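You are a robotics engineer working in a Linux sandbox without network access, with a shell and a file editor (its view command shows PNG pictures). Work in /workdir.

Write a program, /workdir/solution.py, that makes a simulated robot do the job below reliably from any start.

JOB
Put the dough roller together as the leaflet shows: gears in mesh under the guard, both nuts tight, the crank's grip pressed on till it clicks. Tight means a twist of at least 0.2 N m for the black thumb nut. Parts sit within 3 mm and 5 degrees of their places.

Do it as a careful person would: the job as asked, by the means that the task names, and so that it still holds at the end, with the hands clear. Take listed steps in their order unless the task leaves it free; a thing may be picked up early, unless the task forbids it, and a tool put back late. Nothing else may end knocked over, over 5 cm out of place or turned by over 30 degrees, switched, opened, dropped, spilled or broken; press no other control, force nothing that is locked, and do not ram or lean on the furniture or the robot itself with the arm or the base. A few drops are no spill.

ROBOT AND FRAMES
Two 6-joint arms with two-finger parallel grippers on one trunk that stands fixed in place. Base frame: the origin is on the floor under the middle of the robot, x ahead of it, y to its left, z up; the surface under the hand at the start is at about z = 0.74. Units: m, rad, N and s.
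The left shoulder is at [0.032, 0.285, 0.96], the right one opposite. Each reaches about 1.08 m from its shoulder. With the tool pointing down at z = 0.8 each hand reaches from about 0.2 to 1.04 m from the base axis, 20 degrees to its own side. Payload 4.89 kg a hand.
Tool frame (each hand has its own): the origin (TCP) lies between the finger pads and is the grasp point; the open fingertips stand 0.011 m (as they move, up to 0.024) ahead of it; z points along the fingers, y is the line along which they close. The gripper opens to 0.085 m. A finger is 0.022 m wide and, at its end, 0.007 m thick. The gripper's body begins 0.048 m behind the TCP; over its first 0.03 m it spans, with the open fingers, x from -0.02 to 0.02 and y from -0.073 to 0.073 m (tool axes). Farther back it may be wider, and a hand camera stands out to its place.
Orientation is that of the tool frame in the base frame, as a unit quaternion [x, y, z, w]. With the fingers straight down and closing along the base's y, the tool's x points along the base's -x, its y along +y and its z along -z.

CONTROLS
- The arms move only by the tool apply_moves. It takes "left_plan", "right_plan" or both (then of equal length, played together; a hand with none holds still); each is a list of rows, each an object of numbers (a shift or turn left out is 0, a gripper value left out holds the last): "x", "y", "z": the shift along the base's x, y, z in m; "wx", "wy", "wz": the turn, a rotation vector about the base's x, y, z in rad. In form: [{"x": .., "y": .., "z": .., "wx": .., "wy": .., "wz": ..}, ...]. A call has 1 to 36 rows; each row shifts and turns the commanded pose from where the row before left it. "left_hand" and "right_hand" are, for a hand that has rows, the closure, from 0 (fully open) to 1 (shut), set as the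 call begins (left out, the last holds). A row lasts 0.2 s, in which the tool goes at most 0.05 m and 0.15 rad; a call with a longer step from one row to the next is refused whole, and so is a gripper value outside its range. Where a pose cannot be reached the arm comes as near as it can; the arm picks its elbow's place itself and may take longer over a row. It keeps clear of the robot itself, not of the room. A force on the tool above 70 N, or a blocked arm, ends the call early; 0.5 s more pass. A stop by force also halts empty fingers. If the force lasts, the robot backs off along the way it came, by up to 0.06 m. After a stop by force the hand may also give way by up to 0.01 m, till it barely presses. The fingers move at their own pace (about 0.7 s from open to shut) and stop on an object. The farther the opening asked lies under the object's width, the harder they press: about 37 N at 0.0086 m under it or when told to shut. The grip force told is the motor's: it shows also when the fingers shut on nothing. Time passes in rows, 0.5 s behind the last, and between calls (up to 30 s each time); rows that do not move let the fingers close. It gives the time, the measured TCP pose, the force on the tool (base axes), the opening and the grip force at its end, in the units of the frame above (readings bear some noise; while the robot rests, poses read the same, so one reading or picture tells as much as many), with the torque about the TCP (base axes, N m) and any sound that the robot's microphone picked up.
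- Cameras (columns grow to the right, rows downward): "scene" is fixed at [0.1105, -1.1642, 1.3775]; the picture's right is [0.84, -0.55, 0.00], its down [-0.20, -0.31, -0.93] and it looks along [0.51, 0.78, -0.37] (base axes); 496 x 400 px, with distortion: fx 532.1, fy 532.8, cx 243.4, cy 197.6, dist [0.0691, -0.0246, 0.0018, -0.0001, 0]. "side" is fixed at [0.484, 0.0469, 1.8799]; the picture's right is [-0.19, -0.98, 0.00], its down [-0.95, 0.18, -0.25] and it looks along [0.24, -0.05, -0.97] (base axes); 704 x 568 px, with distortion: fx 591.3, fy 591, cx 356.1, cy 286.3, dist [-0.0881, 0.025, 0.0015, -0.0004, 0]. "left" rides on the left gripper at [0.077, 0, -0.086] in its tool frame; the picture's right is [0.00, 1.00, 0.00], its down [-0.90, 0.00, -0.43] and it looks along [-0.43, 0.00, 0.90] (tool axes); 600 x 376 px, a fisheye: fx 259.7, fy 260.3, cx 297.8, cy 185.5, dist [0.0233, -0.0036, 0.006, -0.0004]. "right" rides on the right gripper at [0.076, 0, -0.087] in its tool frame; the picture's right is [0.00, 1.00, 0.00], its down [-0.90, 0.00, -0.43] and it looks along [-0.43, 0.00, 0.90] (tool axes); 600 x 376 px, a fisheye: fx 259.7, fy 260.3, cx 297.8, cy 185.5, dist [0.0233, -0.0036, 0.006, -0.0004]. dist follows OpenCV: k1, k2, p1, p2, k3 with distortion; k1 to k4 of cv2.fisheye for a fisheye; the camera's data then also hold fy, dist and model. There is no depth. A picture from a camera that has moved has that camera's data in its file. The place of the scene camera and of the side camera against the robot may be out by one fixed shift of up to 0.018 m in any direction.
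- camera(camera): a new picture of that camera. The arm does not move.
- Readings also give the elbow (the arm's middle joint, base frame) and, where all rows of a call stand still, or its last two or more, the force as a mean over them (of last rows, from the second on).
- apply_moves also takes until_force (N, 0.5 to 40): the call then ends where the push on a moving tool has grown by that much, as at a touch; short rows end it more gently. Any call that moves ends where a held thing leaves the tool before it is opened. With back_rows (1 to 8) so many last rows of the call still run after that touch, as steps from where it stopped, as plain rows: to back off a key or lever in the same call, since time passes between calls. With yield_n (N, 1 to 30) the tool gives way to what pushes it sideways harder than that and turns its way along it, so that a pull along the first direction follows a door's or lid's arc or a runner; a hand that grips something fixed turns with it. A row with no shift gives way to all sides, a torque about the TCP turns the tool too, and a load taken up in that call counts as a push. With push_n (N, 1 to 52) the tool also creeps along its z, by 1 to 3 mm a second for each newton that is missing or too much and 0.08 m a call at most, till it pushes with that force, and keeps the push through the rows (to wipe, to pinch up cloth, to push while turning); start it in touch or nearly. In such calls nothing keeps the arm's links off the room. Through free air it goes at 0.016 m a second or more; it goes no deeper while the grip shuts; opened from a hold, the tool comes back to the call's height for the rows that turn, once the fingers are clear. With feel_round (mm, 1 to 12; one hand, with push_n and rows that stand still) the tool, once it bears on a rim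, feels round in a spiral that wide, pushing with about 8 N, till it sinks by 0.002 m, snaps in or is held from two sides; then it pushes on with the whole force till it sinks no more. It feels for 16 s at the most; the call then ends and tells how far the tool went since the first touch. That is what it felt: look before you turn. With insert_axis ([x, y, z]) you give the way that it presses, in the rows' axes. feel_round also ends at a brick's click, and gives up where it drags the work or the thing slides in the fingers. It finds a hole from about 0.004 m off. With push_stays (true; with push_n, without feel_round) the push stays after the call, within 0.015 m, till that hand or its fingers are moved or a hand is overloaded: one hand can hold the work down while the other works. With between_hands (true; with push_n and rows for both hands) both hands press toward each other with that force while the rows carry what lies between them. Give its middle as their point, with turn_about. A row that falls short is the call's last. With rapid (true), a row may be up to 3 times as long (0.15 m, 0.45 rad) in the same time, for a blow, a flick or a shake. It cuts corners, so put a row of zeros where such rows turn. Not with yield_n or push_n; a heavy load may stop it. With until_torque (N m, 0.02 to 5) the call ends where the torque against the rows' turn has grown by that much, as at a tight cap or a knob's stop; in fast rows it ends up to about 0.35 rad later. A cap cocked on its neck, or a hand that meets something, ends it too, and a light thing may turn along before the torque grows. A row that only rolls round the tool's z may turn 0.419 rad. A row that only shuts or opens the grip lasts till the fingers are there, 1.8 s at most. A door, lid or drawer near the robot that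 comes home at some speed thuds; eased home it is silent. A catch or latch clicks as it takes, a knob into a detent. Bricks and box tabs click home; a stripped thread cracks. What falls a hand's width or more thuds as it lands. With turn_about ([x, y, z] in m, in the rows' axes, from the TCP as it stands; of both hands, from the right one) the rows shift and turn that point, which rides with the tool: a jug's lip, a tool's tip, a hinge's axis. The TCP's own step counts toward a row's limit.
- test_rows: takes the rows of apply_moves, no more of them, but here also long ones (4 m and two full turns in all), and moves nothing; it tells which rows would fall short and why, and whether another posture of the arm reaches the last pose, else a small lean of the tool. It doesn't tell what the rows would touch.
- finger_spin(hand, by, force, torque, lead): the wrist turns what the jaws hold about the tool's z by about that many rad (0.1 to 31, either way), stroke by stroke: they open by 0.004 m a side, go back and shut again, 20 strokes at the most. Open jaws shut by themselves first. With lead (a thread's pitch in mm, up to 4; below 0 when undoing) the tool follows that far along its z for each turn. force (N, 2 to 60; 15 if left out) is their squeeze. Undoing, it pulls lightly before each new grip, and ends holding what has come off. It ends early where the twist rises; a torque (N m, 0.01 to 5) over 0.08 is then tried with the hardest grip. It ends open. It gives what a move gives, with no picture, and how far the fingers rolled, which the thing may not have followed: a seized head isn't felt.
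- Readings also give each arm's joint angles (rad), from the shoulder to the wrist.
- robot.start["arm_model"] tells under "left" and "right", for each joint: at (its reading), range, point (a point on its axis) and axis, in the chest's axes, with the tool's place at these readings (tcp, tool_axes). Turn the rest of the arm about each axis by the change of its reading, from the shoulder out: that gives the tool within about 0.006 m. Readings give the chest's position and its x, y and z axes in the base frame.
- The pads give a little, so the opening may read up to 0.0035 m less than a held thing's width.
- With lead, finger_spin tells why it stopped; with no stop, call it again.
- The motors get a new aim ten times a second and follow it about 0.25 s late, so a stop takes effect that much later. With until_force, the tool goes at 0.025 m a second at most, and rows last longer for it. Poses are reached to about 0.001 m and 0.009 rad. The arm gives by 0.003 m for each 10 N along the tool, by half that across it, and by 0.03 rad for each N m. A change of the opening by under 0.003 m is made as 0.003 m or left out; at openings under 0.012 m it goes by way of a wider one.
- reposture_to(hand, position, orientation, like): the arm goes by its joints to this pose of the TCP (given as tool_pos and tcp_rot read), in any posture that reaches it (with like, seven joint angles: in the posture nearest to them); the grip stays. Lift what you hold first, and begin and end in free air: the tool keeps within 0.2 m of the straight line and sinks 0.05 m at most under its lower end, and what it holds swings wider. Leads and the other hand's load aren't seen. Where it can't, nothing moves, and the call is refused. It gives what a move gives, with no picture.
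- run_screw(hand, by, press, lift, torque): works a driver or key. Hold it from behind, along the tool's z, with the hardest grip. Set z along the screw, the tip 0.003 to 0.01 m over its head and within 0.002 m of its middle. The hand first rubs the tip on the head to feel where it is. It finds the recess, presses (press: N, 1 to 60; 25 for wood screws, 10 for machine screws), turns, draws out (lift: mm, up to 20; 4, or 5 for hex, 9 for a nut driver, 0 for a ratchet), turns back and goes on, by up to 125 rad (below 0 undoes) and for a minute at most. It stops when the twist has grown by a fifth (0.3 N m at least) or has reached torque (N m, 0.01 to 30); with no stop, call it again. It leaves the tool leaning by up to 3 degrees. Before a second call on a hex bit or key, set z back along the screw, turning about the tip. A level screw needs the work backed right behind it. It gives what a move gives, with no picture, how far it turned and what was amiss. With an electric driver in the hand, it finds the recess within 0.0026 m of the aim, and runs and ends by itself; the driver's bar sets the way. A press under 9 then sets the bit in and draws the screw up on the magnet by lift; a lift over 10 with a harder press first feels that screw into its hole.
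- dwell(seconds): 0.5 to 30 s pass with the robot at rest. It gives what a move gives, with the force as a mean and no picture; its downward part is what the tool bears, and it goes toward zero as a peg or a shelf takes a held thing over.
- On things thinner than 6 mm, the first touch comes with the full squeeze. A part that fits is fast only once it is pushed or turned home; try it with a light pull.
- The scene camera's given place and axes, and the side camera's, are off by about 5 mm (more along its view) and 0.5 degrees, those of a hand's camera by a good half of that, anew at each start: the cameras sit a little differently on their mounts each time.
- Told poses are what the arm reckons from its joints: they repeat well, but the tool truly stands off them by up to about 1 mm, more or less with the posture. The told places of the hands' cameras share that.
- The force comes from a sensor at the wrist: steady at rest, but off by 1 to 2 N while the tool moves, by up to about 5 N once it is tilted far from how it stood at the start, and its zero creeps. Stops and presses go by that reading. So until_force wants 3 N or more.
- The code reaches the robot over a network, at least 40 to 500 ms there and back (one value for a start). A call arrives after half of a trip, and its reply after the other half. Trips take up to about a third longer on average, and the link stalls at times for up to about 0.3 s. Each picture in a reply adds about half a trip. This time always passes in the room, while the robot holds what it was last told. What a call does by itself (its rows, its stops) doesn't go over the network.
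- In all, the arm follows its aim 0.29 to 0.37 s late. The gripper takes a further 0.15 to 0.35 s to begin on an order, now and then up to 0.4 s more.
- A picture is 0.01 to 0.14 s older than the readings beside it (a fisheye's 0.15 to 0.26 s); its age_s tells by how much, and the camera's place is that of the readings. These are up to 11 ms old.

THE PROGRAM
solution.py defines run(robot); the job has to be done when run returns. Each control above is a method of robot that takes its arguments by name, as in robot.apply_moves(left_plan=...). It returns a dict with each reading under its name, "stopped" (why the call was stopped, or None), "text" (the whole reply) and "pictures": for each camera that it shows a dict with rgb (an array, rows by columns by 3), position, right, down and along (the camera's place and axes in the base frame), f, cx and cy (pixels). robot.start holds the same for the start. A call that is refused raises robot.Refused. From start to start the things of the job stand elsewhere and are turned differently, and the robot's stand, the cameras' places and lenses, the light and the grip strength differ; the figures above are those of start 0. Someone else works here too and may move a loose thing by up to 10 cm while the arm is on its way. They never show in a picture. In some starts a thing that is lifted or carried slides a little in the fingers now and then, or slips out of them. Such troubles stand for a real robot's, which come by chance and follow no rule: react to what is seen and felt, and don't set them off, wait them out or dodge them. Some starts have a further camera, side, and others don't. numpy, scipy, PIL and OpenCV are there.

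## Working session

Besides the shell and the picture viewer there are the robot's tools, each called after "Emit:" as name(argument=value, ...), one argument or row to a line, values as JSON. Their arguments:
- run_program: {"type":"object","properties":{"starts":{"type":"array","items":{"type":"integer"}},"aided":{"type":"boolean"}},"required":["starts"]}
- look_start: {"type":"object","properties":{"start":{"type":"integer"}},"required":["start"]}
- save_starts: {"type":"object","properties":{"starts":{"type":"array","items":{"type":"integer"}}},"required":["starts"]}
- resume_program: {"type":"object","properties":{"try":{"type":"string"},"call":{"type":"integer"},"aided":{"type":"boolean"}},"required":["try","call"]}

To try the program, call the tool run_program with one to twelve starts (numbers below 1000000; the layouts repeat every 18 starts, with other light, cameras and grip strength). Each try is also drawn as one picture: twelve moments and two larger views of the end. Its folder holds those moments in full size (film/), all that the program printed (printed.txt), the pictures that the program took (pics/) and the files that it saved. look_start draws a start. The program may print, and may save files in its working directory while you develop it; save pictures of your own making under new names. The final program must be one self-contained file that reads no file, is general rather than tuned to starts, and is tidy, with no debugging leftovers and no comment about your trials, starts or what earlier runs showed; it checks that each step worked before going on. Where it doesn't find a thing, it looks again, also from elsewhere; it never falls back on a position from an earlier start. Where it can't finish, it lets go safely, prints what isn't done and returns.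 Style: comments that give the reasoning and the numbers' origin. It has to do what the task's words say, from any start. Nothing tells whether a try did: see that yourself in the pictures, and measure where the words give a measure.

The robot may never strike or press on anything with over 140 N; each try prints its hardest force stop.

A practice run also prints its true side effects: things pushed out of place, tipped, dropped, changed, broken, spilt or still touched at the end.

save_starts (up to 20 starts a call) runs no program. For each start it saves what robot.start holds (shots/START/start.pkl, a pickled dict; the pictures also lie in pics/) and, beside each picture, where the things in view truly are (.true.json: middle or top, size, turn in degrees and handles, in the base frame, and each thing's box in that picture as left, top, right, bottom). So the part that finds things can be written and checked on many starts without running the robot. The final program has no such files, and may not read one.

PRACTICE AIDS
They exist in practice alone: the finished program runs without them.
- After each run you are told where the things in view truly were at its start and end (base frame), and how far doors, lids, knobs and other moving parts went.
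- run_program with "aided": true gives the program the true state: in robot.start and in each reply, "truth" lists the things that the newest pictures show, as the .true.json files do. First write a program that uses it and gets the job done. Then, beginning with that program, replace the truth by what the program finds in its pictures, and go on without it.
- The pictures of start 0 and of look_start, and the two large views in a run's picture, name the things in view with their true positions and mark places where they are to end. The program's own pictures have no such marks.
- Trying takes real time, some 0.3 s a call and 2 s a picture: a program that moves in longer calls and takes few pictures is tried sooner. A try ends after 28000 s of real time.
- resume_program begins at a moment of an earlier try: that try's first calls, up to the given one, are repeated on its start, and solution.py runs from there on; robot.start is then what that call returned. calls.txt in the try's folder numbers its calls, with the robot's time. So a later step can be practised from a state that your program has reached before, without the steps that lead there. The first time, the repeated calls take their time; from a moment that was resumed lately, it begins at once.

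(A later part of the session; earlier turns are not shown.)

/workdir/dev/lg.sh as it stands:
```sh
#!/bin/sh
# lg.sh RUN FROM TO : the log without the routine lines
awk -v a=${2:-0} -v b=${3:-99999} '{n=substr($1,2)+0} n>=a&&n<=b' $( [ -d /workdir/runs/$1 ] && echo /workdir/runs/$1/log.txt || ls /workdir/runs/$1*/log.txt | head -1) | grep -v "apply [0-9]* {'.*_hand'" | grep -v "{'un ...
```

Emit:
run_program(
  starts=[147,130,131,133,136,143,122,123,124,127,128,132],
)

```text
start 147: the program ran to its end; ended at 2268 s after 654 calls; force stops 0; side effects: none; picture: runs/038_start147/film.png
truly, at the start (base frame, m): blue roller frame middle [0.822, 0.039, 0.833], turned 16.0 degrees; long drive roller middle [0.831, -0.222, 0.769], turned -105.0 degrees; short top roller middle [0.758, -0.223, 0.769], turned -102.0 degrees; top plate middle [0.795, 0.315, 0.76], turned 90.0 degrees; red gear guard middle [0.865, 0.269, 0.813], turned 163.0 degrees; bronze bearing block middle [0.558, 0.315, 0.758], turned 137.0 degrees; black keeper block middle [0.884, 0.564, 0.753], turned 1.0 degrees; white dough table middle [0.567, 0.093, 0.798], turned -123.0 degrees; bronze bearing block middle [0.89, 0.486, 0.758], turned -15.0 degrees; black keeper block middle [0.628, 0.302, 0.753], turned 142.0 degrees; white dough table middle [0.63, 0.496, 0.798], turned -154.0 degrees; roller crank middle [0.641, -0.09, 0.76], turned -87.0 degrees; black thumb nut middle [0.788, -0.389, 0.747], turned 79.0 degrees; black thumb nut middle [0.985, -0.125, 0.747], turned 103.0 degrees; walnut crank grip middle [0.937, -0.415, 0.751], turned 149.0 degrees; leaflet middle [0.465, -0.244, 0.873], turned 87.0 degrees
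truly, at the end (base frame, m): blue roller frame middle [0.763, 0.03, 0.833], turned 96.0 degrees; long drive roller middle [0.765, 0.012, 0.838], turned -174.0 degrees; short top roller middle [0.763, 0.022, 0.874], turned 6.0 degrees; top plate middle [0.764, 0.014, 0.911], turned 96.0 degrees; red gear guard middle [0.752, 0.12, 0.828], turned 96.0 degrees; bronze bearing block middle [0.773, -0.068, 0.863], turned -84.0 degrees; black keeper block middle [0.755, 0.096, 0.894], turned 96.0 degrees; white dough table middle [0.823, 0.02, 0.813], turned 96.0 degrees; bronze bearing block middle [0.755, 0.095, 0.863], turned -84.0 degrees; black keeper block middle [0.773, -0.068, 0.894], turned -83.0 degrees; white dough table middle [0.705, 0.007, 0.813], turned -83.0 degrees; roller crank middle [0.777, -0.1, 0.805], turned 4.0 degrees; black thumb nut middle [0.775, 0.098, 0.922], turned -176.0 degrees; black thumb nut middle [0.753, -0.07, 0.922], turned -163.0 degrees; walnut crank grip middle [0.778, -0.117, 0.77], turned -173.0 degrees
The dough roller is put together.
calls 654 setbacks []

start 130: the program ran to its end; ended at 2560 s after 804 calls; force stops 0; side effects: none; picture: runs/038_start130/film.png
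truly, at the start (base frame, m): blue roller frame middle [0.84, 0.218, 0.833], turned 102.0 degrees; long drive roller middle [0.726, 0.489, 0.769], turned 87.0 degrees; short top roller middle [0.797, 0.505, 0.769], turned 90.0 degrees; top plate middle [0.768, -0.046, 0.76], turned -90.0 degrees; red gear guard middle [0.663, -0.003, 0.813], turned 174.0 degrees; bronze bearing block middle [0.58, -0.015, 0.758], turned 148.0 degrees; black keeper block middle [0.57, -0.115, 0.753], turned -114.0 degrees; white dough table middle [0.948, -0.221, 0.798], turned 103.0 degrees; bronze bearing block middle [0.687, 0.114, 0.758], turned 30.0 degrees; black keeper block middle [0.738, -0.274, 0.753], turned -99.0 degrees; white dough table middle [0.591, -0.292, 0.798], turned 102.0 degrees; roller crank middle [0.72, 0.687, 0.76], turned 47.0 degrees; black thumb nut middle [0.646, 0.258, 0.747], turned 51.0 degrees; black thumb nut middle [0.632, 0.415, 0.747], turned 86.0 degrees; walnut crank grip middle [0.565, 0.164, 0.751], turned 167.0 degrees; beech parts board middle [0.768, -0.091, 0.754], turned -90.0 degrees
truly, at the end (base frame, m): blue roller frame middle [0.781, 0.237, 0.833], turned 93.0 degrees; long drive roller middle [0.782, 0.219, 0.838], turned 3.0 degrees; short top roller middle [0.782, 0.23, 0.874], turned -177.0 degrees; top plate middle [0.783, 0.222, 0.911], turned -87.0 degrees; red gear guard middle [0.777, 0.328, 0.828], turned 93.0 degrees; bronze bearing block middle [0.786, 0.139, 0.863], turned -87.0 degrees; black keeper block middle [0.779, 0.303, 0.894], turned -87.0 degrees; white dough table middle [0.841, 0.224, 0.813], turned 92.0 degrees; bronze bearing block middle [0.778, 0.303, 0.863], turned 93.0 degrees; black keeper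 block middle [0.786, 0.14, 0.894], turned 93.0 degrees; white dough table middle [0.722, 0.219, 0.813], turned 93.0 degrees; roller crank middle [0.788, 0.107, 0.805], turned -176.0 degrees; black thumb nut middle [0.766, 0.138, 0.922], turned 66.0 degrees; black thumb nut middle [0.798, 0.304, 0.922], turned -21.0 degrees; walnut crank grip middle [0.789, 0.089, 0.77], turned -177.0 degrees
The dough roller is put together.
calls 804 setbacks ['the crank does not go in']

start 131: the program ran to its end; ended at 2223 s after 718 calls; force stops 0; side effects: none; picture: runs/038_start131/film.png
truly, at the start (base frame, m): blue roller frame middle [0.549, 0.045, 0.833], turned -1.0 degrees; long drive roller middle [0.536, 0.402, 0.769], turned 72.0 degrees; short top roller middle [0.609, 0.399, 0.769], turned 75.0 degrees; top plate middle [0.46, -0.185, 0.76], turned -86.0 degrees; red gear guard middle [0.332, -0.357, 0.751], turned 177.0 degrees; bronze bearing block middle [0.336, -0.218, 0.758], turned -167.0 degrees; black keeper block middle [0.368, -0.271, 0.753], turned 178.0 degrees; white dough table middle [0.73, -0.286, 0.798], turned 169.0 degrees; bronze bearing block middle [0.643, -0.127, 0.758], turned -8.0 degrees; black keeper block middle [0.325, -0.139, 0.753], turned 19.0 degrees; white dough table middle [0.665, -0.443, 0.798], turned -40.0 degrees; roller crank middle [0.446, 0.489, 0.76], turned -76.0 degrees; black thumb nut middle [0.647, 0.183, 0.747], turned 95.0 degrees; black thumb nut middle [0.613, 0.259, 0.747], turned 163.0 degrees; walnut crank grip middle [0.691, 0.317, 0.751], turned -139.0 degrees; beech parts board middle [0.463, -0.23, 0.754], turned -86.0 degrees
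truly, at the end (base frame, m): blue roller frame middle [0.627, 0.022, 0.833], turned -10.0 degrees; long drive roller middle [0.609, 0.026, 0.838], turned -101.0 degrees; short top roller middle [0.619, 0.024, 0.874], turned -101.0 degrees; top plate middle [0.612, 0.025, 0.911], turned 170.0 degrees; red gear guard middle [0.717, 0.006, 0.828], turned -10.0 degrees; bronze bearing block middle [0.531, 0.04, 0.863], turned 170.0 degrees; black keeper block middle [0.531, 0.04, 0.894], turned -11.0 degrees; white dough table middle [0.6, -0.034, 0.813], turned 170.0 degrees; bronze bearing block middle [0.693, 0.01, 0.863], turned 170.0 degrees; black keeper block middle [0.692, 0.01, 0.894], turned 170.0 degrees; white dough table middle [0.623, 0.084, 0.813], turned 170.0 degrees; roller crank middle [0.499, 0.047, 0.805], turned 90.0 degrees; black thumb nut middle [0.535, 0.06, 0.922], turned 20.0 degrees; black thumb nut middle [0.689, -0.009, 0.922], turned 12.0 degrees; walnut crank grip middle [0.482, 0.05, 0.77], turned 80.0 degrees
The dough roller is put together.
calls 718 setbacks ['the thumb nut is not where it was']

start 133: the program ran to its end; ended at 2010 s after 576 calls; force stops 0; side effects: none; picture: runs/038_start133/film.png
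truly, at the start (base frame, m): blue roller frame middle [0.613, 0.129, 0.833], turned 26.0 degrees; long drive roller middle [0.614, 0.44, 0.769], turned 63.0 degrees; short top roller middle [0.685, 0.424, 0.769], turned 65.0 degrees; top plate middle [0.527, -0.185, 0.76], turned -94.0 degrees; red gear guard middle [0.384, -0.102, 0.813], turned 165.0 degrees; bronze bearing block middle [0.39, -0.212, 0.758], turned -89.0 degrees; black keeper block middle [0.643, -0.147, 0.753], turned 171.0 degrees; white dough table middle [0.815, -0.18, 0.798], turned -82.0 degrees; bronze bearing block middle [0.385, 0.117, 0.758], turned -12.0 degrees; black keeper block middle [0.411, 0.055, 0.753], turned -132.0 degrees; white dough table middle [0.701, -0.366, 0.798], turned 24.0 degrees; roller crank middle [0.515, 0.345, 0.76], turned -170.0 degrees; black thumb nut middle [0.369, 0.219, 0.747], turned 170.0 degrees; black thumb nut middle [0.423, 0.266, 0.747], turned 66.0 degrees; walnut crank grip middle [0.393, 0.36, 0.751], turned -50.0 degrees; beech parts board middle [0.524, -0.23, 0.754], turned -94.0 degrees
truly, at the end (base frame, m): blue roller frame middle [0.608, 0.115, 0.833], turned 46.0 degrees; long drive roller middle [0.595, 0.101, 0.838], turned 136.0 degrees; short top roller middle [0.603, 0.109, 0.874], turned 136.0 degrees; top plate middle [0.596, 0.104, 0.911], turned 46.0 degrees; red gear guard middle [0.671, 0.18, 0.828], turned 47.0 degrees; bronze bearing block middle [0.54, 0.044, 0.863], turned -134.0 degrees; black keeper block middle [0.54, 0.043, 0.894], turned -134.0 degrees; white dough table middle [0.554, 0.144, 0.813], turned -134.0 degrees; bronze bearing block middle [0.654, 0.163, 0.863], turned 46.0 degrees; black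 keeper block middle [0.653, 0.162, 0.894], turned -134.0 degrees; white dough table middle [0.64, 0.061, 0.813], turned 47.0 degrees; roller crank middle [0.518, 0.02, 0.805], turned -45.0 degrees; black thumb nut middle [0.526, 0.057, 0.922], turned 111.0 degrees; black thumb nut middle [0.668, 0.148, 0.922], turned -70.0 degrees; walnut crank grip middle [0.505, 0.008, 0.77], turned 136.0 degrees
The dough roller is put together.
calls 576 setbacks []

start 136: the program ran to its end; ended at 2129 s after 636 calls; force stops 0; side effects: none; picture: runs/038_start136/film.png
truly, at the start (base frame, m): blue roller frame middle [0.716, 0.097, 0.833], turned -163.0 degrees; long drive roller middle [0.752, 0.421, 0.769], turned 62.0 degrees; short top roller middle [0.823, 0.405, 0.769], turned 65.0 degrees; top plate middle [0.672, -0.167, 0.76], turned -99.0 degrees; red gear guard middle [0.761, -0.14, 0.813], turned 179.0 degrees; bronze bearing block middle [0.566, -0.187, 0.758], turned 19.0 degrees; black keeper block middle [0.562, -0.119, 0.753], turned -35.0 degrees; white dough table middle [0.874, -0.094, 0.798], turned 8.0 degrees; bronze bearing block middle [0.522, 0.014, 0.758], turned 159.0 degrees; black keeper block middle [0.489, -0.28, 0.753], turned -106.0 degrees; white dough table middle [0.801, -0.332, 0.798], turned -83.0 degrees; roller crank middle [0.528, 0.442, 0.76], turned 153.0 degrees; black thumb nut middle [0.643, 0.278, 0.747], turned 130.0 degrees; black thumb nut middle [0.623, 0.353, 0.747], turned -126.0 degrees; walnut crank grip middle [0.522, 0.235, 0.751], turned -108.0 degrees; beech parts board middle [0.665, -0.212, 0.754], turned -99.0 degrees
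truly, at the end (base frame, m): blue roller frame middle [0.672, 0.096, 0.833], turned 87.0 degrees; long drive roller middle [0.671, 0.078, 0.838], turned 177.0 degrees; short top roller middle [0.671, 0.088, 0.874], turned -3.0 degrees; top plate middle [0.672, 0.08, 0.911], turned -93.0 degrees; red gear guard middle [0.677, 0.187, 0.828], turned 88.0 degrees; bronze bearing block middle [0.675, 0.162, 0.863], turned -93.0 degrees; black keeper block middle [0.666, -0.002, 0.894], turned 87.0 degrees; white dough table middle [0.612, 0.083, 0.813], turned 87.0 degrees; bronze bearing block middle [0.667, -0.002, 0.863], turned 87.0 degrees; black keeper block middle [0.675, 0.161, 0.894], turned -93.0 degrees; white dough table middle [0.731, 0.077, 0.813], turned -93.0 degrees; roller crank middle [0.665, -0.035, 0.805], turned -4.0 degrees; black thumb nut middle [0.647, -0.001, 0.922], turned 31.0 degrees; black thumb nut middle [0.695, 0.161, 0.922], turned -75.0 degrees; walnut crank grip middle [0.663, -0.052, 0.77], turned -3.0 degrees
The dough roller is put together.
calls 636 setbacks ['the bronze block is not where it was', 'the frame is not where it was']

start 143: the program ran to its end; ended at 2262 s after 715 calls; force stops 0; side effects: none; picture: runs/038_start143/film.png
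truly, at the start (base frame, m): blue roller frame middle [0.521, 0.075, 0.833], turned -173.0 degrees; long drive roller middle [0.5, 0.347, 0.769], turned 82.0 degrees; short top roller middle [0.573, 0.355, 0.769], turned 84.0 degrees; top plate middle [0.455, -0.265, 0.76], turned -90.0 degrees; red gear guard middle [0.332, -0.392, 0.813], turned 106.0 degrees; bronze bearing block middle [0.361, -0.044, 0.758], turned 161.0 degrees; black keeper block middle [0.26, -0.212, 0.753], turned -165.0 degrees; white dough table middle [0.638, -0.104, 0.798], turned 162.0 degrees; bronze bearing block middle [0.349, -0.151, 0.758], turned 96.0 degrees; black keeper block middle [0.348, -0.275, 0.753], turned 122.0 degrees; white dough table middle [0.603, -0.354, 0.798], turned -80.0 degrees; roller crank middle [0.316, 0.351, 0.76], turned -111.0 degrees; black thumb nut middle [0.327, 0.471, 0.747], turned 33.0 degrees; black thumb nut middle [0.278, 0.129, 0.747], turned 74.0 degrees; walnut crank grip middle [0.38, 0.334, 0.751], turned 75.0 degrees; leaflet middle [0.81, 0.23, 0.873], turned -92.0 degrees
truly, at the end (base frame, m): blue roller frame middle [0.481, 0.044, 0.833], turned 147.0 degrees; long drive roller middle [0.497, 0.035, 0.838], turned 57.0 degrees; short top roller middle [0.488, 0.041, 0.874], turned -122.0 degrees; top plate middle [0.496, 0.036, 0.911], turned -33.0 degrees; red gear guard middle [0.405, 0.094, 0.828], turned 148.0 degrees; bronze bearing block middle [0.426, 0.08, 0.863], turned 148.0 degrees; black keeper block middle [0.564, -0.008, 0.894], turned 148.0 degrees; white dough table middle [0.462, -0.014, 0.813], turned -33.0 degrees; bronze bearing block middle [0.564, -0.008, 0.863], turned 148.0 degrees; black keeper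 block middle [0.426, 0.081, 0.894], turned 147.0 degrees; white dough table middle [0.527, 0.087, 0.813], turned 148.0 degrees; roller crank middle [0.592, -0.026, 0.805], turned -120.0 degrees; black thumb nut middle [0.553, -0.025, 0.922], turned 100.0 degrees; black thumb nut middle [0.436, 0.097, 0.922], turned 71.0 degrees; walnut crank grip middle [0.606, -0.035, 0.77], turned 57.0 degrees
The dough roller is put together.
calls 715 setbacks ['the thumb nut is not where it was']

start 122: the program ran to its end; ended at 2501 s after 753 calls; force stops 0; side effects: none; picture: runs/038_start122/film.png
truly, at the start (base frame, m): blue roller frame middle [0.763, -0.06, 0.833], turned -85.0 degrees; long drive roller middle [0.819, 0.217, 0.769], turned 68.0 degrees; short top roller middle [0.892, 0.209, 0.769], turned 71.0 degrees; top plate middle [0.775, -0.345, 0.76], turned -87.0 degrees; red gear guard middle [0.648, -0.452, 0.813], turned -155.0 degrees; bronze bearing block middle [1.006, -0.176, 0.758], turned -64.0 degrees; black keeper block middle [0.619, -0.202, 0.753], turned 156.0 degrees; white dough table middle [0.95, -0.283, 0.798], turned -64.0 degrees; bronze bearing block middle [0.584, -0.105, 0.758], turned 173.0 degrees; black keeper block middle [0.558, -0.282, 0.753], turned -119.0 degrees; white dough table middle [0.992, -0.444, 0.798], turned -24.0 degrees; roller crank middle [0.721, 0.134, 0.76], turned -178.0 degrees; black thumb nut middle [0.695, 0.355, 0.747], turned -6.0 degrees; black thumb nut middle [0.831, 0.397, 0.747], turned 64.0 degrees; walnut crank grip middle [0.607, 0.093, 0.751], turned 17.0 degrees; beech parts board middle [0.777, -0.39, 0.754], turned -87.0 degrees
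truly, at the end (base frame, m): blue roller frame middle [0.763, -0.061, 0.833], turned -85.0 degrees; long drive roller middle [0.762, -0.042, 0.838], turned -175.0 degrees; short top roller middle [0.763, -0.053, 0.874], turned -175.0 degrees; top plate middle [0.762, -0.044, 0.911], turned -85.0 degrees; red gear guard middle [0.772, -0.151, 0.828], turned -85.0 degrees; bronze bearing block middle [0.754, 0.037, 0.863], turned -85.0 degrees; black keeper block middle [0.769, -0.126, 0.894], turned 95.0 degrees; white dough table middle [0.703, -0.05, 0.813], turned 95.0 degrees; bronze bearing block middle [0.769, -0.126, 0.863], turned -85.0 degrees; black keeper block middle [0.755, 0.037, 0.894], turned -85.0 degrees; white dough table middle [0.822, -0.039, 0.813], turned 95.0 degrees; roller crank middle [0.751, 0.069, 0.805], turned 6.0 degrees; black thumb nut middle [0.774, 0.039, 0.922], turned -104.0 degrees; black thumb nut middle [0.749, -0.128, 0.922], turned -106.0 degrees; walnut crank grip middle [0.748, 0.086, 0.77], turned -175.0 degrees
The dough roller is put together.
calls 753 setbacks ['stopped in row 11 (left hand): the held thing left', 'the thumb nut is not where it was', 'stopped in row 8 (left hand): the held thing left ', 'stopped in row 5 (right hand): the held thing left', 'stopped in row 4 (right hand): the held thing left']

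start 123: the program ran to its end; ended at 1931 s after 537 calls; force stops 0; side effects: none; picture: runs/038_start123/film.png
truly, at the start (base frame, m): blue roller frame middle [0.782, -0.064, 0.833], turned -89.0 degrees; long drive roller middle [0.838, 0.234, 0.769], turned 54.0 degrees; short top roller middle [0.906, 0.208, 0.769], turned 57.0 degrees; top plate middle [0.763, -0.324, 0.76], turned -92.0 degrees; red gear guard middle [0.613, -0.385, 0.813], turned -103.0 degrees; bronze bearing block middle [0.633, -0.094, 0.758], turned -158.0 degrees; black keeper block middle [0.613, -0.464, 0.753], turned -59.0 degrees; white dough table middle [0.989, -0.25, 0.798], turned 171.0 degrees; bronze bearing block middle [0.637, 0.019, 0.758], turned 37.0 degrees; black keeper block middle [0.686, -0.451, 0.753], turned 164.0 degrees; white dough table middle [0.909, -0.439, 0.798], turned -23.0 degrees; roller crank middle [0.74, 0.19, 0.76], turned -64.0 degrees; black thumb nut middle [0.708, 0.337, 0.747], turned 137.0 degrees; black thumb nut middle [0.584, 0.107, 0.747], turned 151.0 degrees; walnut crank grip middle [0.649, 0.093, 0.751], turned -78.0 degrees; beech parts board middle [0.762, -0.369, 0.754], turned -92.0 degrees
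truly, at the end (base frame, m): blue roller frame middle [0.781, -0.064, 0.833], turned -89.0 degrees; long drive roller middle [0.782, -0.046, 0.838], turned -179.0 degrees; short top roller middle [0.781, -0.056, 0.874], turned 2.0 degrees; top plate middle [0.781, -0.047, 0.911], turned -89.0 degrees; red gear guard middle [0.783, -0.155, 0.828], turned -90.0 degrees; bronze bearing block middle [0.782, -0.13, 0.863], turned -89.0 degrees; black keeper block middle [0.781, 0.034, 0.894], turned -89.0 degrees; white dough table middle [0.721, -0.048, 0.813], turned -89.0 degrees; bronze bearing block middle [0.78, 0.034, 0.863], turned 91.0 degrees; black keeper block middle [0.782, -0.13, 0.894], turned 91.0 degrees; white dough table middle [0.842, -0.047, 0.813], turned 90.0 degrees; roller crank middle [0.78, 0.067, 0.805], turned 2.0 degrees; black thumb nut middle [0.801, 0.034, 0.922], turned -49.0 degrees; black thumb nut middle [0.762, -0.13, 0.922], turned 115.0 degrees; walnut crank grip middle [0.779, 0.084, 0.77], turned -180.0 degrees
The dough roller is put together.
calls 537 setbacks []

start 124: the program ran to its end; ended at 1938 s after 526 calls; force stops 0; side effects: none; picture: runs/038_start124/film.png
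truly, at the start (base frame, m): blue roller frame middle [0.678, -0.071, 0.833], turned -93.0 degrees; long drive roller middle [0.662, 0.298, 0.769], turned 75.0 degrees; short top roller middle [0.735, 0.298, 0.769], turned 78.0 degrees; top plate middle [0.649, -0.354, 0.76], turned -91.0 degrees; red gear guard middle [0.77, -0.426, 0.813], turned -81.0 degrees; bronze bearing block middle [0.922, -0.226, 0.758], turned -51.0 degrees; black keeper block middle [0.514, -0.303, 0.753], turned 2.0 degrees; white dough table middle [0.735, -0.309, 0.798], turned -96.0 degrees; bronze bearing block middle [0.908, -0.479, 0.758], turned -113.0 degrees; black keeper block middle [0.463, -0.191, 0.753], turned -159.0 degrees; white dough table middle [0.532, -0.45, 0.798], turned 131.0 degrees; roller crank middle [0.66, 0.126, 0.76], turned -15.0 degrees; black thumb nut middle [0.557, 0.288, 0.747], turned 59.0 degrees; black thumb nut middle [0.74, 0.136, 0.747], turned -178.0 degrees; walnut crank grip middle [0.524, -0.156, 0.751], turned -124.0 degrees; beech parts board middle [0.698, 0.301, 0.748], turned -81.0 degrees
truly, at the end (base frame, m): blue roller frame middle [0.678, -0.071, 0.833], turned -93.0 degrees; long drive roller middle [0.678, -0.052, 0.838], turned -3.0 degrees; short top roller middle [0.678, -0.063, 0.874], turned 177.0 degrees; top plate middle [0.678, -0.055, 0.911], turned -93.0 degrees; red gear guard middle [0.673, -0.161, 0.828], turned -93.0 degrees; bronze bearing block middle [0.682, 0.027, 0.863], turned -93.0 degrees; black keeper block middle [0.675, -0.136, 0.894], turned 87.0 degrees; white dough table middle [0.618, -0.052, 0.813], turned -93.0 degrees; bronze bearing block middle [0.675, -0.136, 0.863], turned -93.0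 degrees; black keeper block middle [0.683, 0.027, 0.894], turned 87.0 degrees; white dough table middle [0.738, -0.057, 0.813], turned -92.0 degrees; roller crank middle [0.685, 0.06, 0.805], turned 176.0 degrees; black thumb nut middle [0.703, 0.026, 0.922], turned 111.0 degrees; black thumb nut middle [0.655, -0.135, 0.922], turned 162.0 degrees; walnut crank grip middle [0.686, 0.077, 0.77], turned 177.0 degrees
The dough roller is put together.
calls 526 setbacks []

start 127: the program ran to its end; ended at 2041 s after 573 calls; force stops 0; side effects: none; picture: runs/038_start127/film.png
truly, at the start (base frame, m): blue roller frame middle [0.667, 0.027, 0.833], turned 2.0 degrees; long drive roller middle [0.666, 0.283, 0.769], turned 57.0 degrees; short top roller middle [0.735, 0.261, 0.769], turned 60.0 degrees; top plate middle [0.651, -0.32, 0.76], turned -89.0 degrees; red gear guard middle [0.446, -0.421, 0.813], turned -140.0 degrees; bronze bearing block middle [0.783, -0.167, 0.758], turned 173.0 degrees; black keeper block middle [0.448, -0.117, 0.753], turned 26.0 degrees; white dough table middle [0.881, -0.167, 0.798], turned 38.0 degrees; bronze bearing block middle [0.536, -0.177, 0.758], turned 126.0 degrees; black keeper block middle [0.441, -0.221, 0.753], turned 39.0 degrees; white dough table middle [0.901, -0.451, 0.798], turned -95.0 degrees; roller crank middle [0.566, 0.401, 0.76], turned -79.0 degrees; black thumb nut middle [0.509, 0.289, 0.747], turned 2.0 degrees; black thumb nut middle [0.594, 0.309, 0.747], turned 175.0 degrees; walnut crank grip middle [0.518, 0.217, 0.751], turned 108.0 degrees; beech parts board middle [0.652, -0.365, 0.754], turned -89.0 degrees
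truly, at the end (base frame, m): blue roller frame middle [0.667, 0.027, 0.833], turned 2.0 degrees; long drive roller middle [0.649, 0.026, 0.838], turned 92.0 degrees; short top roller middle [0.659, 0.026, 0.874], turned -88.0 degrees; top plate middle [0.65, 0.027, 0.911], turned -178.0 degrees; red gear guard middle [0.758, 0.031, 0.828], turned 2.0 degrees; bronze bearing block middle [0.569, 0.023, 0.863], turned 2.0 degrees; black keeper block middle [0.733, 0.03, 0.894], turned -178.0 degrees; white dough table middle [0.648, 0.087, 0.813], turned 3.0 degrees; bronze bearing block middle [0.733, 0.03, 0.863], turned 2.0 degrees; black keeper block middle [0.569, 0.023, 0.894], turned 2.0 degrees; white dough table middle [0.653, -0.033, 0.813], turned 3.0 degrees; roller crank middle [0.536, 0.022, 0.805], turned -92.0 degrees; black thumb nut middle [0.734, 0.01, 0.922], turned 29.0 degrees; black thumb nut middle [0.568, 0.043, 0.922], turned -152.0 degrees; walnut crank grip middle [0.519, 0.021, 0.77], turned 93.0 degrees
The dough roller is put together.
calls 573 setbacks []

start 128: the program ran to its end; ended at 2601 s after 687 calls; force stops 0; side effects: none; picture: runs/038_start128/film.png
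truly, at the start (base frame, m): blue roller frame middle [0.759, 0.041, 0.833], turned 94.0 degrees; long drive roller middle [0.803, 0.351, 0.769], turned 77.0 degrees; short top roller middle [0.876, 0.354, 0.769], turned 79.0 degrees; top plate middle [0.708, -0.291, 0.76], turned -88.0 degrees; red gear guard middle [0.833, -0.284, 0.813], turned 73.0 degrees; bronze bearing block middle [0.616, -0.198, 0.758], turned -82.0 degrees; black keeper block middle [0.605, -0.448, 0.753], turned -86.0 degrees; white dough table middle [0.981, 0.029, 0.798], turned -2.0 degrees; bronze bearing block middle [0.907, -0.066, 0.758], turned 129.0 degrees; black keeper block middle [0.947, -0.252, 0.753], turned 159.0 degrees; white dough table middle [0.965, -0.432, 0.798], turned 175.0 degrees; roller crank middle [0.583, 0.047, 0.76], turned 82.0 degrees; black thumb nut middle [0.595, 0.127, 0.747], turned -31.0 degrees; black thumb nut middle [0.63, 0.379, 0.747], turned 173.0 degrees; walnut crank grip middle [0.565, 0.221, 0.751], turned -9.0 degrees; beech parts board middle [0.71, -0.336, 0.754], turned -88.0 degrees
truly, at the end (base frame, m): blue roller frame middle [0.759, 0.041, 0.833], turned 94.0 degrees; long drive roller middle [0.76, 0.023, 0.838], turned 4.0 degrees; short top roller middle [0.76, 0.033, 0.874], turned -176.0 degrees; top plate middle [0.76, 0.026, 0.911], turned 94.0 degrees; red gear guard middle [0.753, 0.132, 0.828], turned 94.0 degrees; bronze bearing block middle [0.755, 0.107, 0.863], turned -86.0 degrees; black keeper block middle [0.754, 0.107, 0.894], turned -86.0 degrees; white dough table middle [0.82, 0.029, 0.813], turned -86.0 degrees; bronze bearing block middle [0.765, -0.056, 0.863], turned 94.0 degrees; black keeper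 block middle [0.766, -0.057, 0.894], turned -86.0 degrees; white dough table middle [0.701, 0.021, 0.813], turned -86.0 degrees; roller crank middle [0.768, -0.089, 0.805], turned -175.0 degrees; black thumb nut middle [0.746, -0.058, 0.922], turned 175.0 degrees; black thumb nut middle [0.775, 0.108, 0.922], turned -129.0 degrees; walnut crank grip middle [0.77, -0.106, 0.77], turned 3.0 degrees
The dough roller is put together.
calls 687 setbacks ['stopped in row 12 (right hand): the held thing lef']

start 132: the program ran to its end; ended at 2348 s after 638 calls; force stops 0; side effects: none; picture: runs/038_start132/film.png
truly, at the start (base frame, m): blue roller frame middle [0.726, 0.107, 0.833], turned -177.0 degrees; long drive roller middle [0.742, 0.372, 0.769], turned 53.0 degrees; short top roller middle [0.809, 0.345, 0.769], turned 56.0 degrees; top plate middle [0.673, -0.213, 0.76], turned -100.0 degrees; red gear guard middle [0.931, -0.07, 0.813], turned -151.0 degrees; bronze bearing block middle [0.754, -0.37, 0.758], turned 5.0 degrees; black keeper block middle [0.57, -0.29, 0.753], turned 161.0 degrees; white dough table middle [0.785, -0.222, 0.798], turned 98.0 degrees; bronze bearing block middle [0.859, -0.047, 0.758], turned -96.0 degrees; black keeper block middle [0.53, -0.207, 0.753], turned -36.0 degrees; white dough table middle [0.999, -0.228, 0.798], turned -85.0 degrees; roller crank middle [0.553, -0.057, 0.76], turned -28.0 degrees; black thumb nut middle [0.543, 0.217, 0.747], turned -62.0 degrees; black thumb nut middle [0.566, 0.387, 0.747], turned -80.0 degrees; walnut crank grip middle [0.513, 0.071, 0.751], turned 50.0 degrees; beech parts board middle [0.665, -0.257, 0.754], turned -100.0 degrees
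truly, at the end (base frame, m): blue roller frame middle [0.697, 0.052, 0.833], turned -107.0 degrees; long drive roller middle [0.702, 0.07, 0.838], turned -17.0 degrees; short top roller middle [0.699, 0.06, 0.874], turned 163.0 degrees; top plate middle [0.701, 0.067, 0.911], turned 73.0 degrees; red gear guard middle [0.67, -0.035, 0.828], turned -107.0 degrees; bronze bearing block middle [0.677, -0.011, 0.863], turned -107.0 degrees; black keeper block middle [0.725, 0.146, 0.894], turned 73.0 degrees; white dough table middle [0.759, 0.05, 0.813], turned -108.0 degrees; bronze bearing block middle [0.726, 0.146, 0.863], turned -107.0 degrees; black keeper block middle [0.677, -0.011, 0.894], turned 73.0 degrees; white dough table middle [0.644, 0.085, 0.813], turned -107.0 degrees; roller crank middle [0.736, 0.177, 0.805], turned 162.0 degrees; black thumb nut middle [0.745, 0.14, 0.922], turned -41.0 degrees; black thumb nut middle [0.658, -0.005, 0.922], turned 48.0 degrees; walnut crank grip middle [0.742, 0.193, 0.77], turned 163.0 degrees
The dough roller is put together.
calls 638 setbacks ['stopped in row 10 (left hand): the held thing left']
```

```bash
cd /workdir; for s in 130 131 136 143 122 128 132; do echo "== $s"; grep -E "SETBACK|SLID|FIND|found|SITE|ASIDE|NUDGE|END|REFUSED" runs/038_start$s/log.txt | cut -c1-200; done
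```

```text
== 130
[75] SITE [-60.  20.   0.] [ -0.   0. -10.] cpu31
[79] SET ASIDE bronze block
[675] SETBACK the crank does not go in < do fill fit_in enter >
[804] END t=2559.6 cpu185 ['snap']
== 131
[153] SITE [ 80. -20.   0.] [ -0.   0. -10.] cpu38
[463] SETBACK the thumb nut is not where it was < do fill take grab >
[468] FIND AGAIN thumb nut
[478]   found [-96.86  23.73  -0.03] [ 0.   -0.01 -0.  ]
[566] FIND AGAIN dough table
[576]   found [-0.13  0.11  0.04] [ 0.11 -0.04 -0.51]
[718] END t=2222.9 cpu174 ['snap']
== 136
[74] SITE [-60. -20.   0.] [  -0.   -0. -110.] cpu38
[142] SETBACK the bronze block is not where it was < do fill take grab >
[154] FIND AGAIN bronze block
[164]   found [-54.36  56.28   0.01] [ 0.   -0.01  2.11]
[462] SETBACK the frame is not where it was < do fill fit_in enter line_up locate_frame >
[636] END t=2129.3 cpu147 ['snap']
== 143
[72] SITE [-40. -40.   0.] [ -0.   0. -40.] cpu45
[77] SET ASIDE dough table
[367] SETBACK the thumb nut is not where it was < do fill take grab >
[376] FIND AGAIN thumb nut
[386]   found [60.14 69.15  0.02] [  -0.01   -0.01 -119.99]
[715] END t=2262.2 cpu174 ['snap']
== 122
[73] SITE stay cpu35
[89]   HELD 2 54 106 SLID [ 0.76  0.21  1.24  0.41  0.83 -0.18] 0.86 1.09
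[257]   HELD 1 569 627 SLID [-0.31 -0.01  4.86 -0.02  0.4  -0.  ] 0.96 1.25
[260]   HELD 2 632 685 SLID [ 0.29  0.12  1.4   0.08 -0.51 -1.  ] 0.85 1.06
[363] SETBACK stopped in row 11 (left hand): the held thing left the tool; the commanded pose is now the measured one < do fill fit_in go >
[371] FIND AGAIN thumb nut
[383]   found [23.21 -4.48 14.3 ] [-53.62 159.39 -31.18]
[387] SETBACK the thumb nut is not where it was < do fill take grab >
[392] FIND AGAIN thumb nut
[404]   found [ 3.93 -4.95 -1.2 ] [20.7  24.84 61.72]
[422] FIND AGAIN thumb nut
[432]   found [ 4.96 -7.66 -0.03] [-0.    0.    1.29]
[440] SETBACK stopped in row 8 (left hand): the held thing left the tool; the commanded pose is now the measured one < do fill take guarded >
[447] FIND AGAIN thumb nut
[459]   found [ -7.77  -2.51 -12.88] [-24.09 -95.83 -72.01]
[494] SETBACK stopped in row 5 (right hand): the held thing left the tool; the commanded pose is now the measured one < do fill fit_in go >
[501] FIND AGAIN dough table
[511]   found [14.85  3.97 -0.33] [-0.64 -0.55  2.39]
[523]   HELD 1 75 152 SLID [-2.1   0.1   0.48 -0.18 -2.08 -0.12] 0.86 1.14
[526]   HELD 2 45 184 SLID [-2.23  0.29  1.01 -0.41 -2.21 -0.46] 0.64 0.99
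[558]   HELD 1 87 147 SLID [-1.29 -0.47  3.82  0.72  0.33  0.15] 1.08 1.36
[572] SETBACK stopped in row 4 (right hand): the held thing left the tool; the commanded pose is now the measured one < do fill fit_in enter line_up >
[581] FIND AGAIN dough table
[591]   found [-0.71  0.06  1.25] [ 0.05  0.1  -0.32]
[753] END t=2501.0 cpu334 ['snap']
== 128
[72] SITE stay cpu37
[87]   HELD 1 46 63 SLID [ 0.45  0.05  2.1   0.58 -0.24 -0.12] 1.16 1.25
[275] SETBACK stopped in row 12 (right hand): the held thing left the tool; the commanded pose is now the measured one < do fill take guarded >
[282] FIND AGAIN guard
[292]   found [-8.82 98.13 11.7 ] [-86.84 -43.76  67.63]
[292] FIND AGAIN guard
[302]   found [-0.03 -1.34  0.02] [ 0.01 -0.02 -0.94]
[687] END t=2600.3 cpu269 ['snap']
== 132
[74] SITE [-40. -40.   0.] [ 0. -0. 70.] cpu33
[124]   HELD 2 8 24 SLID [-3.87 -0.25  0.62  0.48 -7.27  0.16] 0.65 0.89
[367] SETBACK stopped in row 10 (left hand): the held thing left the tool; the commanded pose is now the measured one < do fill fit_in go >
[374] FIND AGAIN thumb nut
[384]   found [-5.54 49.6   0.36] [ -0.13   0.24 -36.11]
[638] END t=2347.9 cpu171 ['snap']
```

View /workdir/runs/038_start147/film.png

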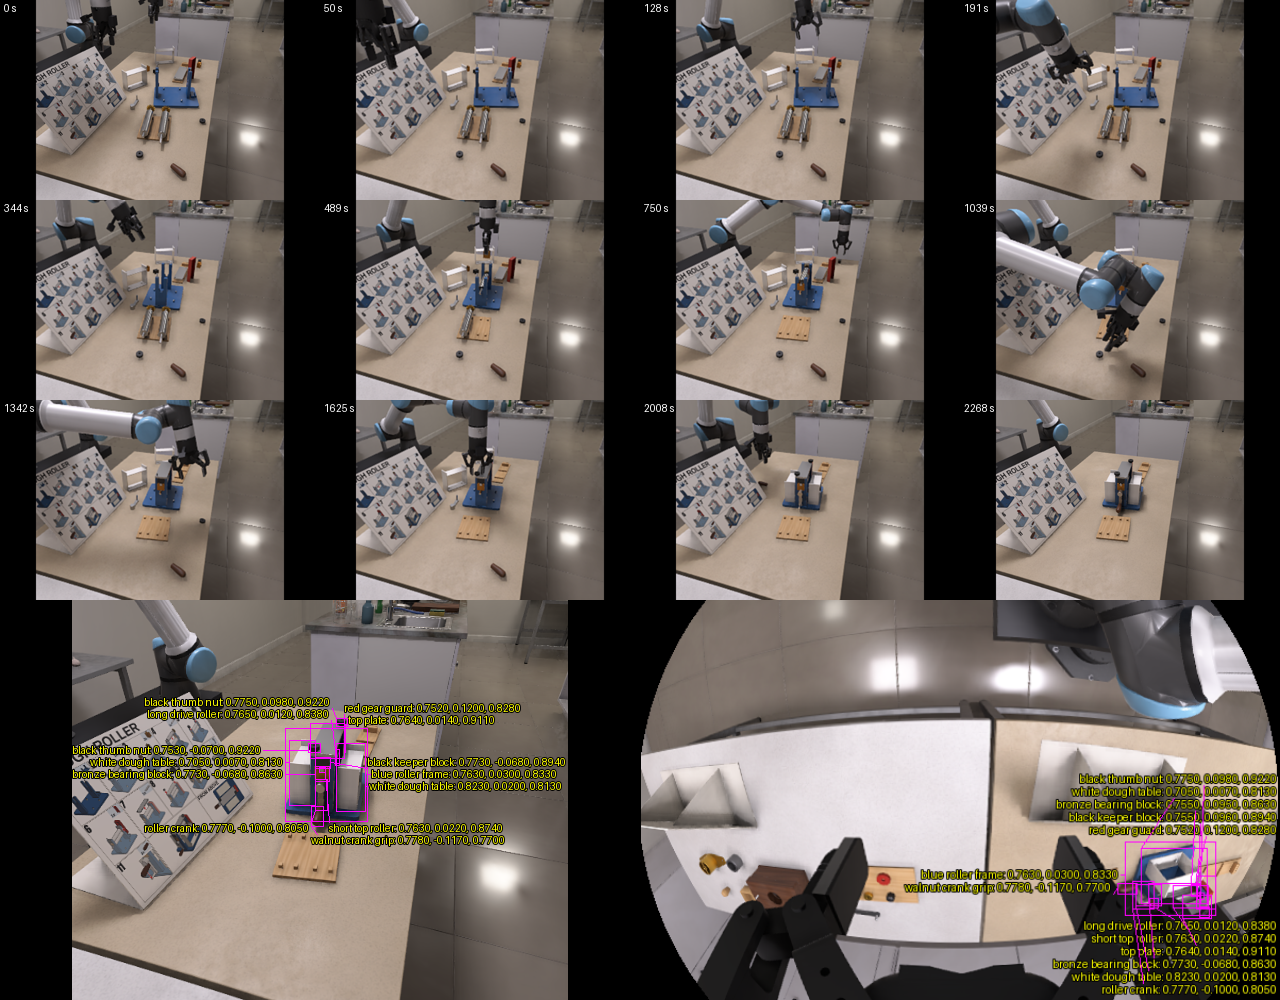

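```bash
cd /workdir; dev/lg.sh 038_start136 440 490 190
```

```text
[441] frame q1.08 [ 1.21 -0.12 -0.32] [ 0.02 0.01 -0.01]
[441] fitted dough table q1.39 [-1.1 -0.35 -0.44] [-0.08 0.47 -0.07] seat [-1.1 59.65 14.56]
[441] STEP do dough table t=1555.8 cpu119
[447] measure dough table [445, 447] True q1.26 lead156 [-0.09 -0.08 -0.08] [-0.11 0.02 0.1 ]
[447] grab right dough table lean0 w4.0 play9 [-66.9 0. 100. ]
[450] measure dough table [450] True q1.15 lead157 [-0.33 0.08 0.04] [-0.04 0.02 0.23]
[456] frame q0.87 [-1.17 0.13 0.17] [-0.01 0. -0.11]
[456] HELD 1 112 112 [-0. -0. 0.01 0. 0.01 0. ] 1.23 1.23
[456] held q1.23 [-0.41 0.08 0.13] [-0.11 0.18 -0.02]
[459] settle 3 [ 0.23 0.54 -0.24] [-0.33 0.06 -0.15]
[461] frame q0.37 [0. 0. 0.] [0. 0. 0.]
[462] SETBACK the frame is not where it was < do fill fit_in enter line_up locate_frame >
[462] set_down right [ 800.65 -333.71 739.91]
[465] HELD 1 108 110 [-0.06 -0.06 0.15 0.09 0.02 0.02] 1.03 1.03
[465] held q1.03 [ 0.25 -0.33 0.1 ] [-0.01 0.15 0.09]
[467] . apply 22 {'uf': 5.0} t=1630.0 F[-0.5 -0.7 0.8] M[ 0.08 -0.07 0.02] w4.0 stopped in row 21 (right hand): FORCE
[474] measure frame [472, 474] True q1.13 lead30 [ 0.05 1.08 -0.1 ] [0.02 0.05 0.1 ]
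[474] STEP do dough table t=1652.7 cpu123
[480] measure dough table [478, 480] True q1.28 lead185 [ 0.21 -0.12 -0.06] [-0.1 -0.02 -0.27]
[480] grab right dough table lean0 w4.0 play9 [-66.9 0. 100. ]
[483] measure dough table [483] True q1.22 lead158 [0.21 0.97 0.04] [0.06 0. 0.1 ]
[489] frame q0.75 [0. 0. 0.] [0. 0. 0.]
[489] HELD 1 110 111 [-0.03 0.06 0.06 -0.05 0.01 -0.07] 1.0 1.0
[489] held q1.00 [ 0.23 -0.06 0.14] [ 0.12 0.19 -0.02]
```

```bash
cd /workdir; grep -nE "enter|roll|hexagon|HEX|SETBACK" runs/038_start130/log.txt | tail -40 | cut -c1-200
```

```text
167:[238]   enter [0. 0. 0. 0.] 0.3
170:[241]   fitted top roller q1.46 [-0.62 -0.25  1.52] [0.52 0.46 0.15] seat [ -0.62  -0.25 135.32]
190:[265]   enter [0. 0. 0. 0.] 0.3
233:[316]   enter [0. 0. 0. 0.] 0.0
257:[342]   enter [0. 0. 0. 0.] -0.2
281:[372]   enter [0. 0. 0. 0.] -0.4
305:[398]   enter [0. 0. 0. 0.] 6.2
307:[399]    TEXT ['fingers rolled: 16.581', 'strokes: 6']
310:[400]    TEXT ['fingers rolled: 15.708', 'strokes: 6']
313:[401]    TEXT ['fingers rolled: 5.323', 'strokes: 4', 'stopped: the twist at the wrist rose to the torque asked for']
338:[425]   enter [0. 0. 0. 0.] 5.3
340:[426]    TEXT ['fingers rolled: 18.675', 'strokes: 7']
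343:[427]    TEXT ['fingers rolled: 15.708', 'strokes: 6']
346:[428]    TEXT ['fingers rolled: 3.526', 'strokes: 4', 'stopped: the twist at the wrist rose to the torque asked for']
370:[453]   enter [0. 0. 0. 0.] -1.0
413:[504]   enter [0. 0. 0. 0.] -0.3
424:[518]   hexagon roll -16.5
468:[568]   enter [0. 0. 0. 0.] 15.3
480:[578]   enter [0. 0. 0. 0.] 16.0
492:[590]   enter [ 0.    0.    0.   61.09] 15.6
504:[601]   enter [  0.     0.     0.   -61.09] 15.2
516:[611]   enter [  0.     0.     0.   122.17] 16.0
528:[623]   enter [   0.      0.      0.   -122.17] 15.9
544:[639]   enter [0.  0.  0.9 0. ] 15.6
556:[650]   enter [ 0.   0.  -0.9  0. ] 15.3
568:[662]   enter [0.  0.9 0.  0. ] 15.4
580:[673]   enter [ 0.  -0.9  0.   0. ] 16.7
581:[675] SETBACK the crank does not go in < do fill fit_in enter >
593:[693]   hexagon roll -13.5
619:[723]   enter [0. 0. 0. 0.] -1.3
622:[725]   crank roll -13.5
623:[726]   crank roll 0
628:[730]   crank roll 0.2
643:[745]   crank roll 0.3
653:[754]   crank roll 0.3
656:[758]   enter [0. 0. 0. 0.] 15.8
660:[763]   crank roll 0.0
688:[792]   crank roll -1.0
692:[797]   crank roll -1.5
708:[803]   crank roll -0.8
```

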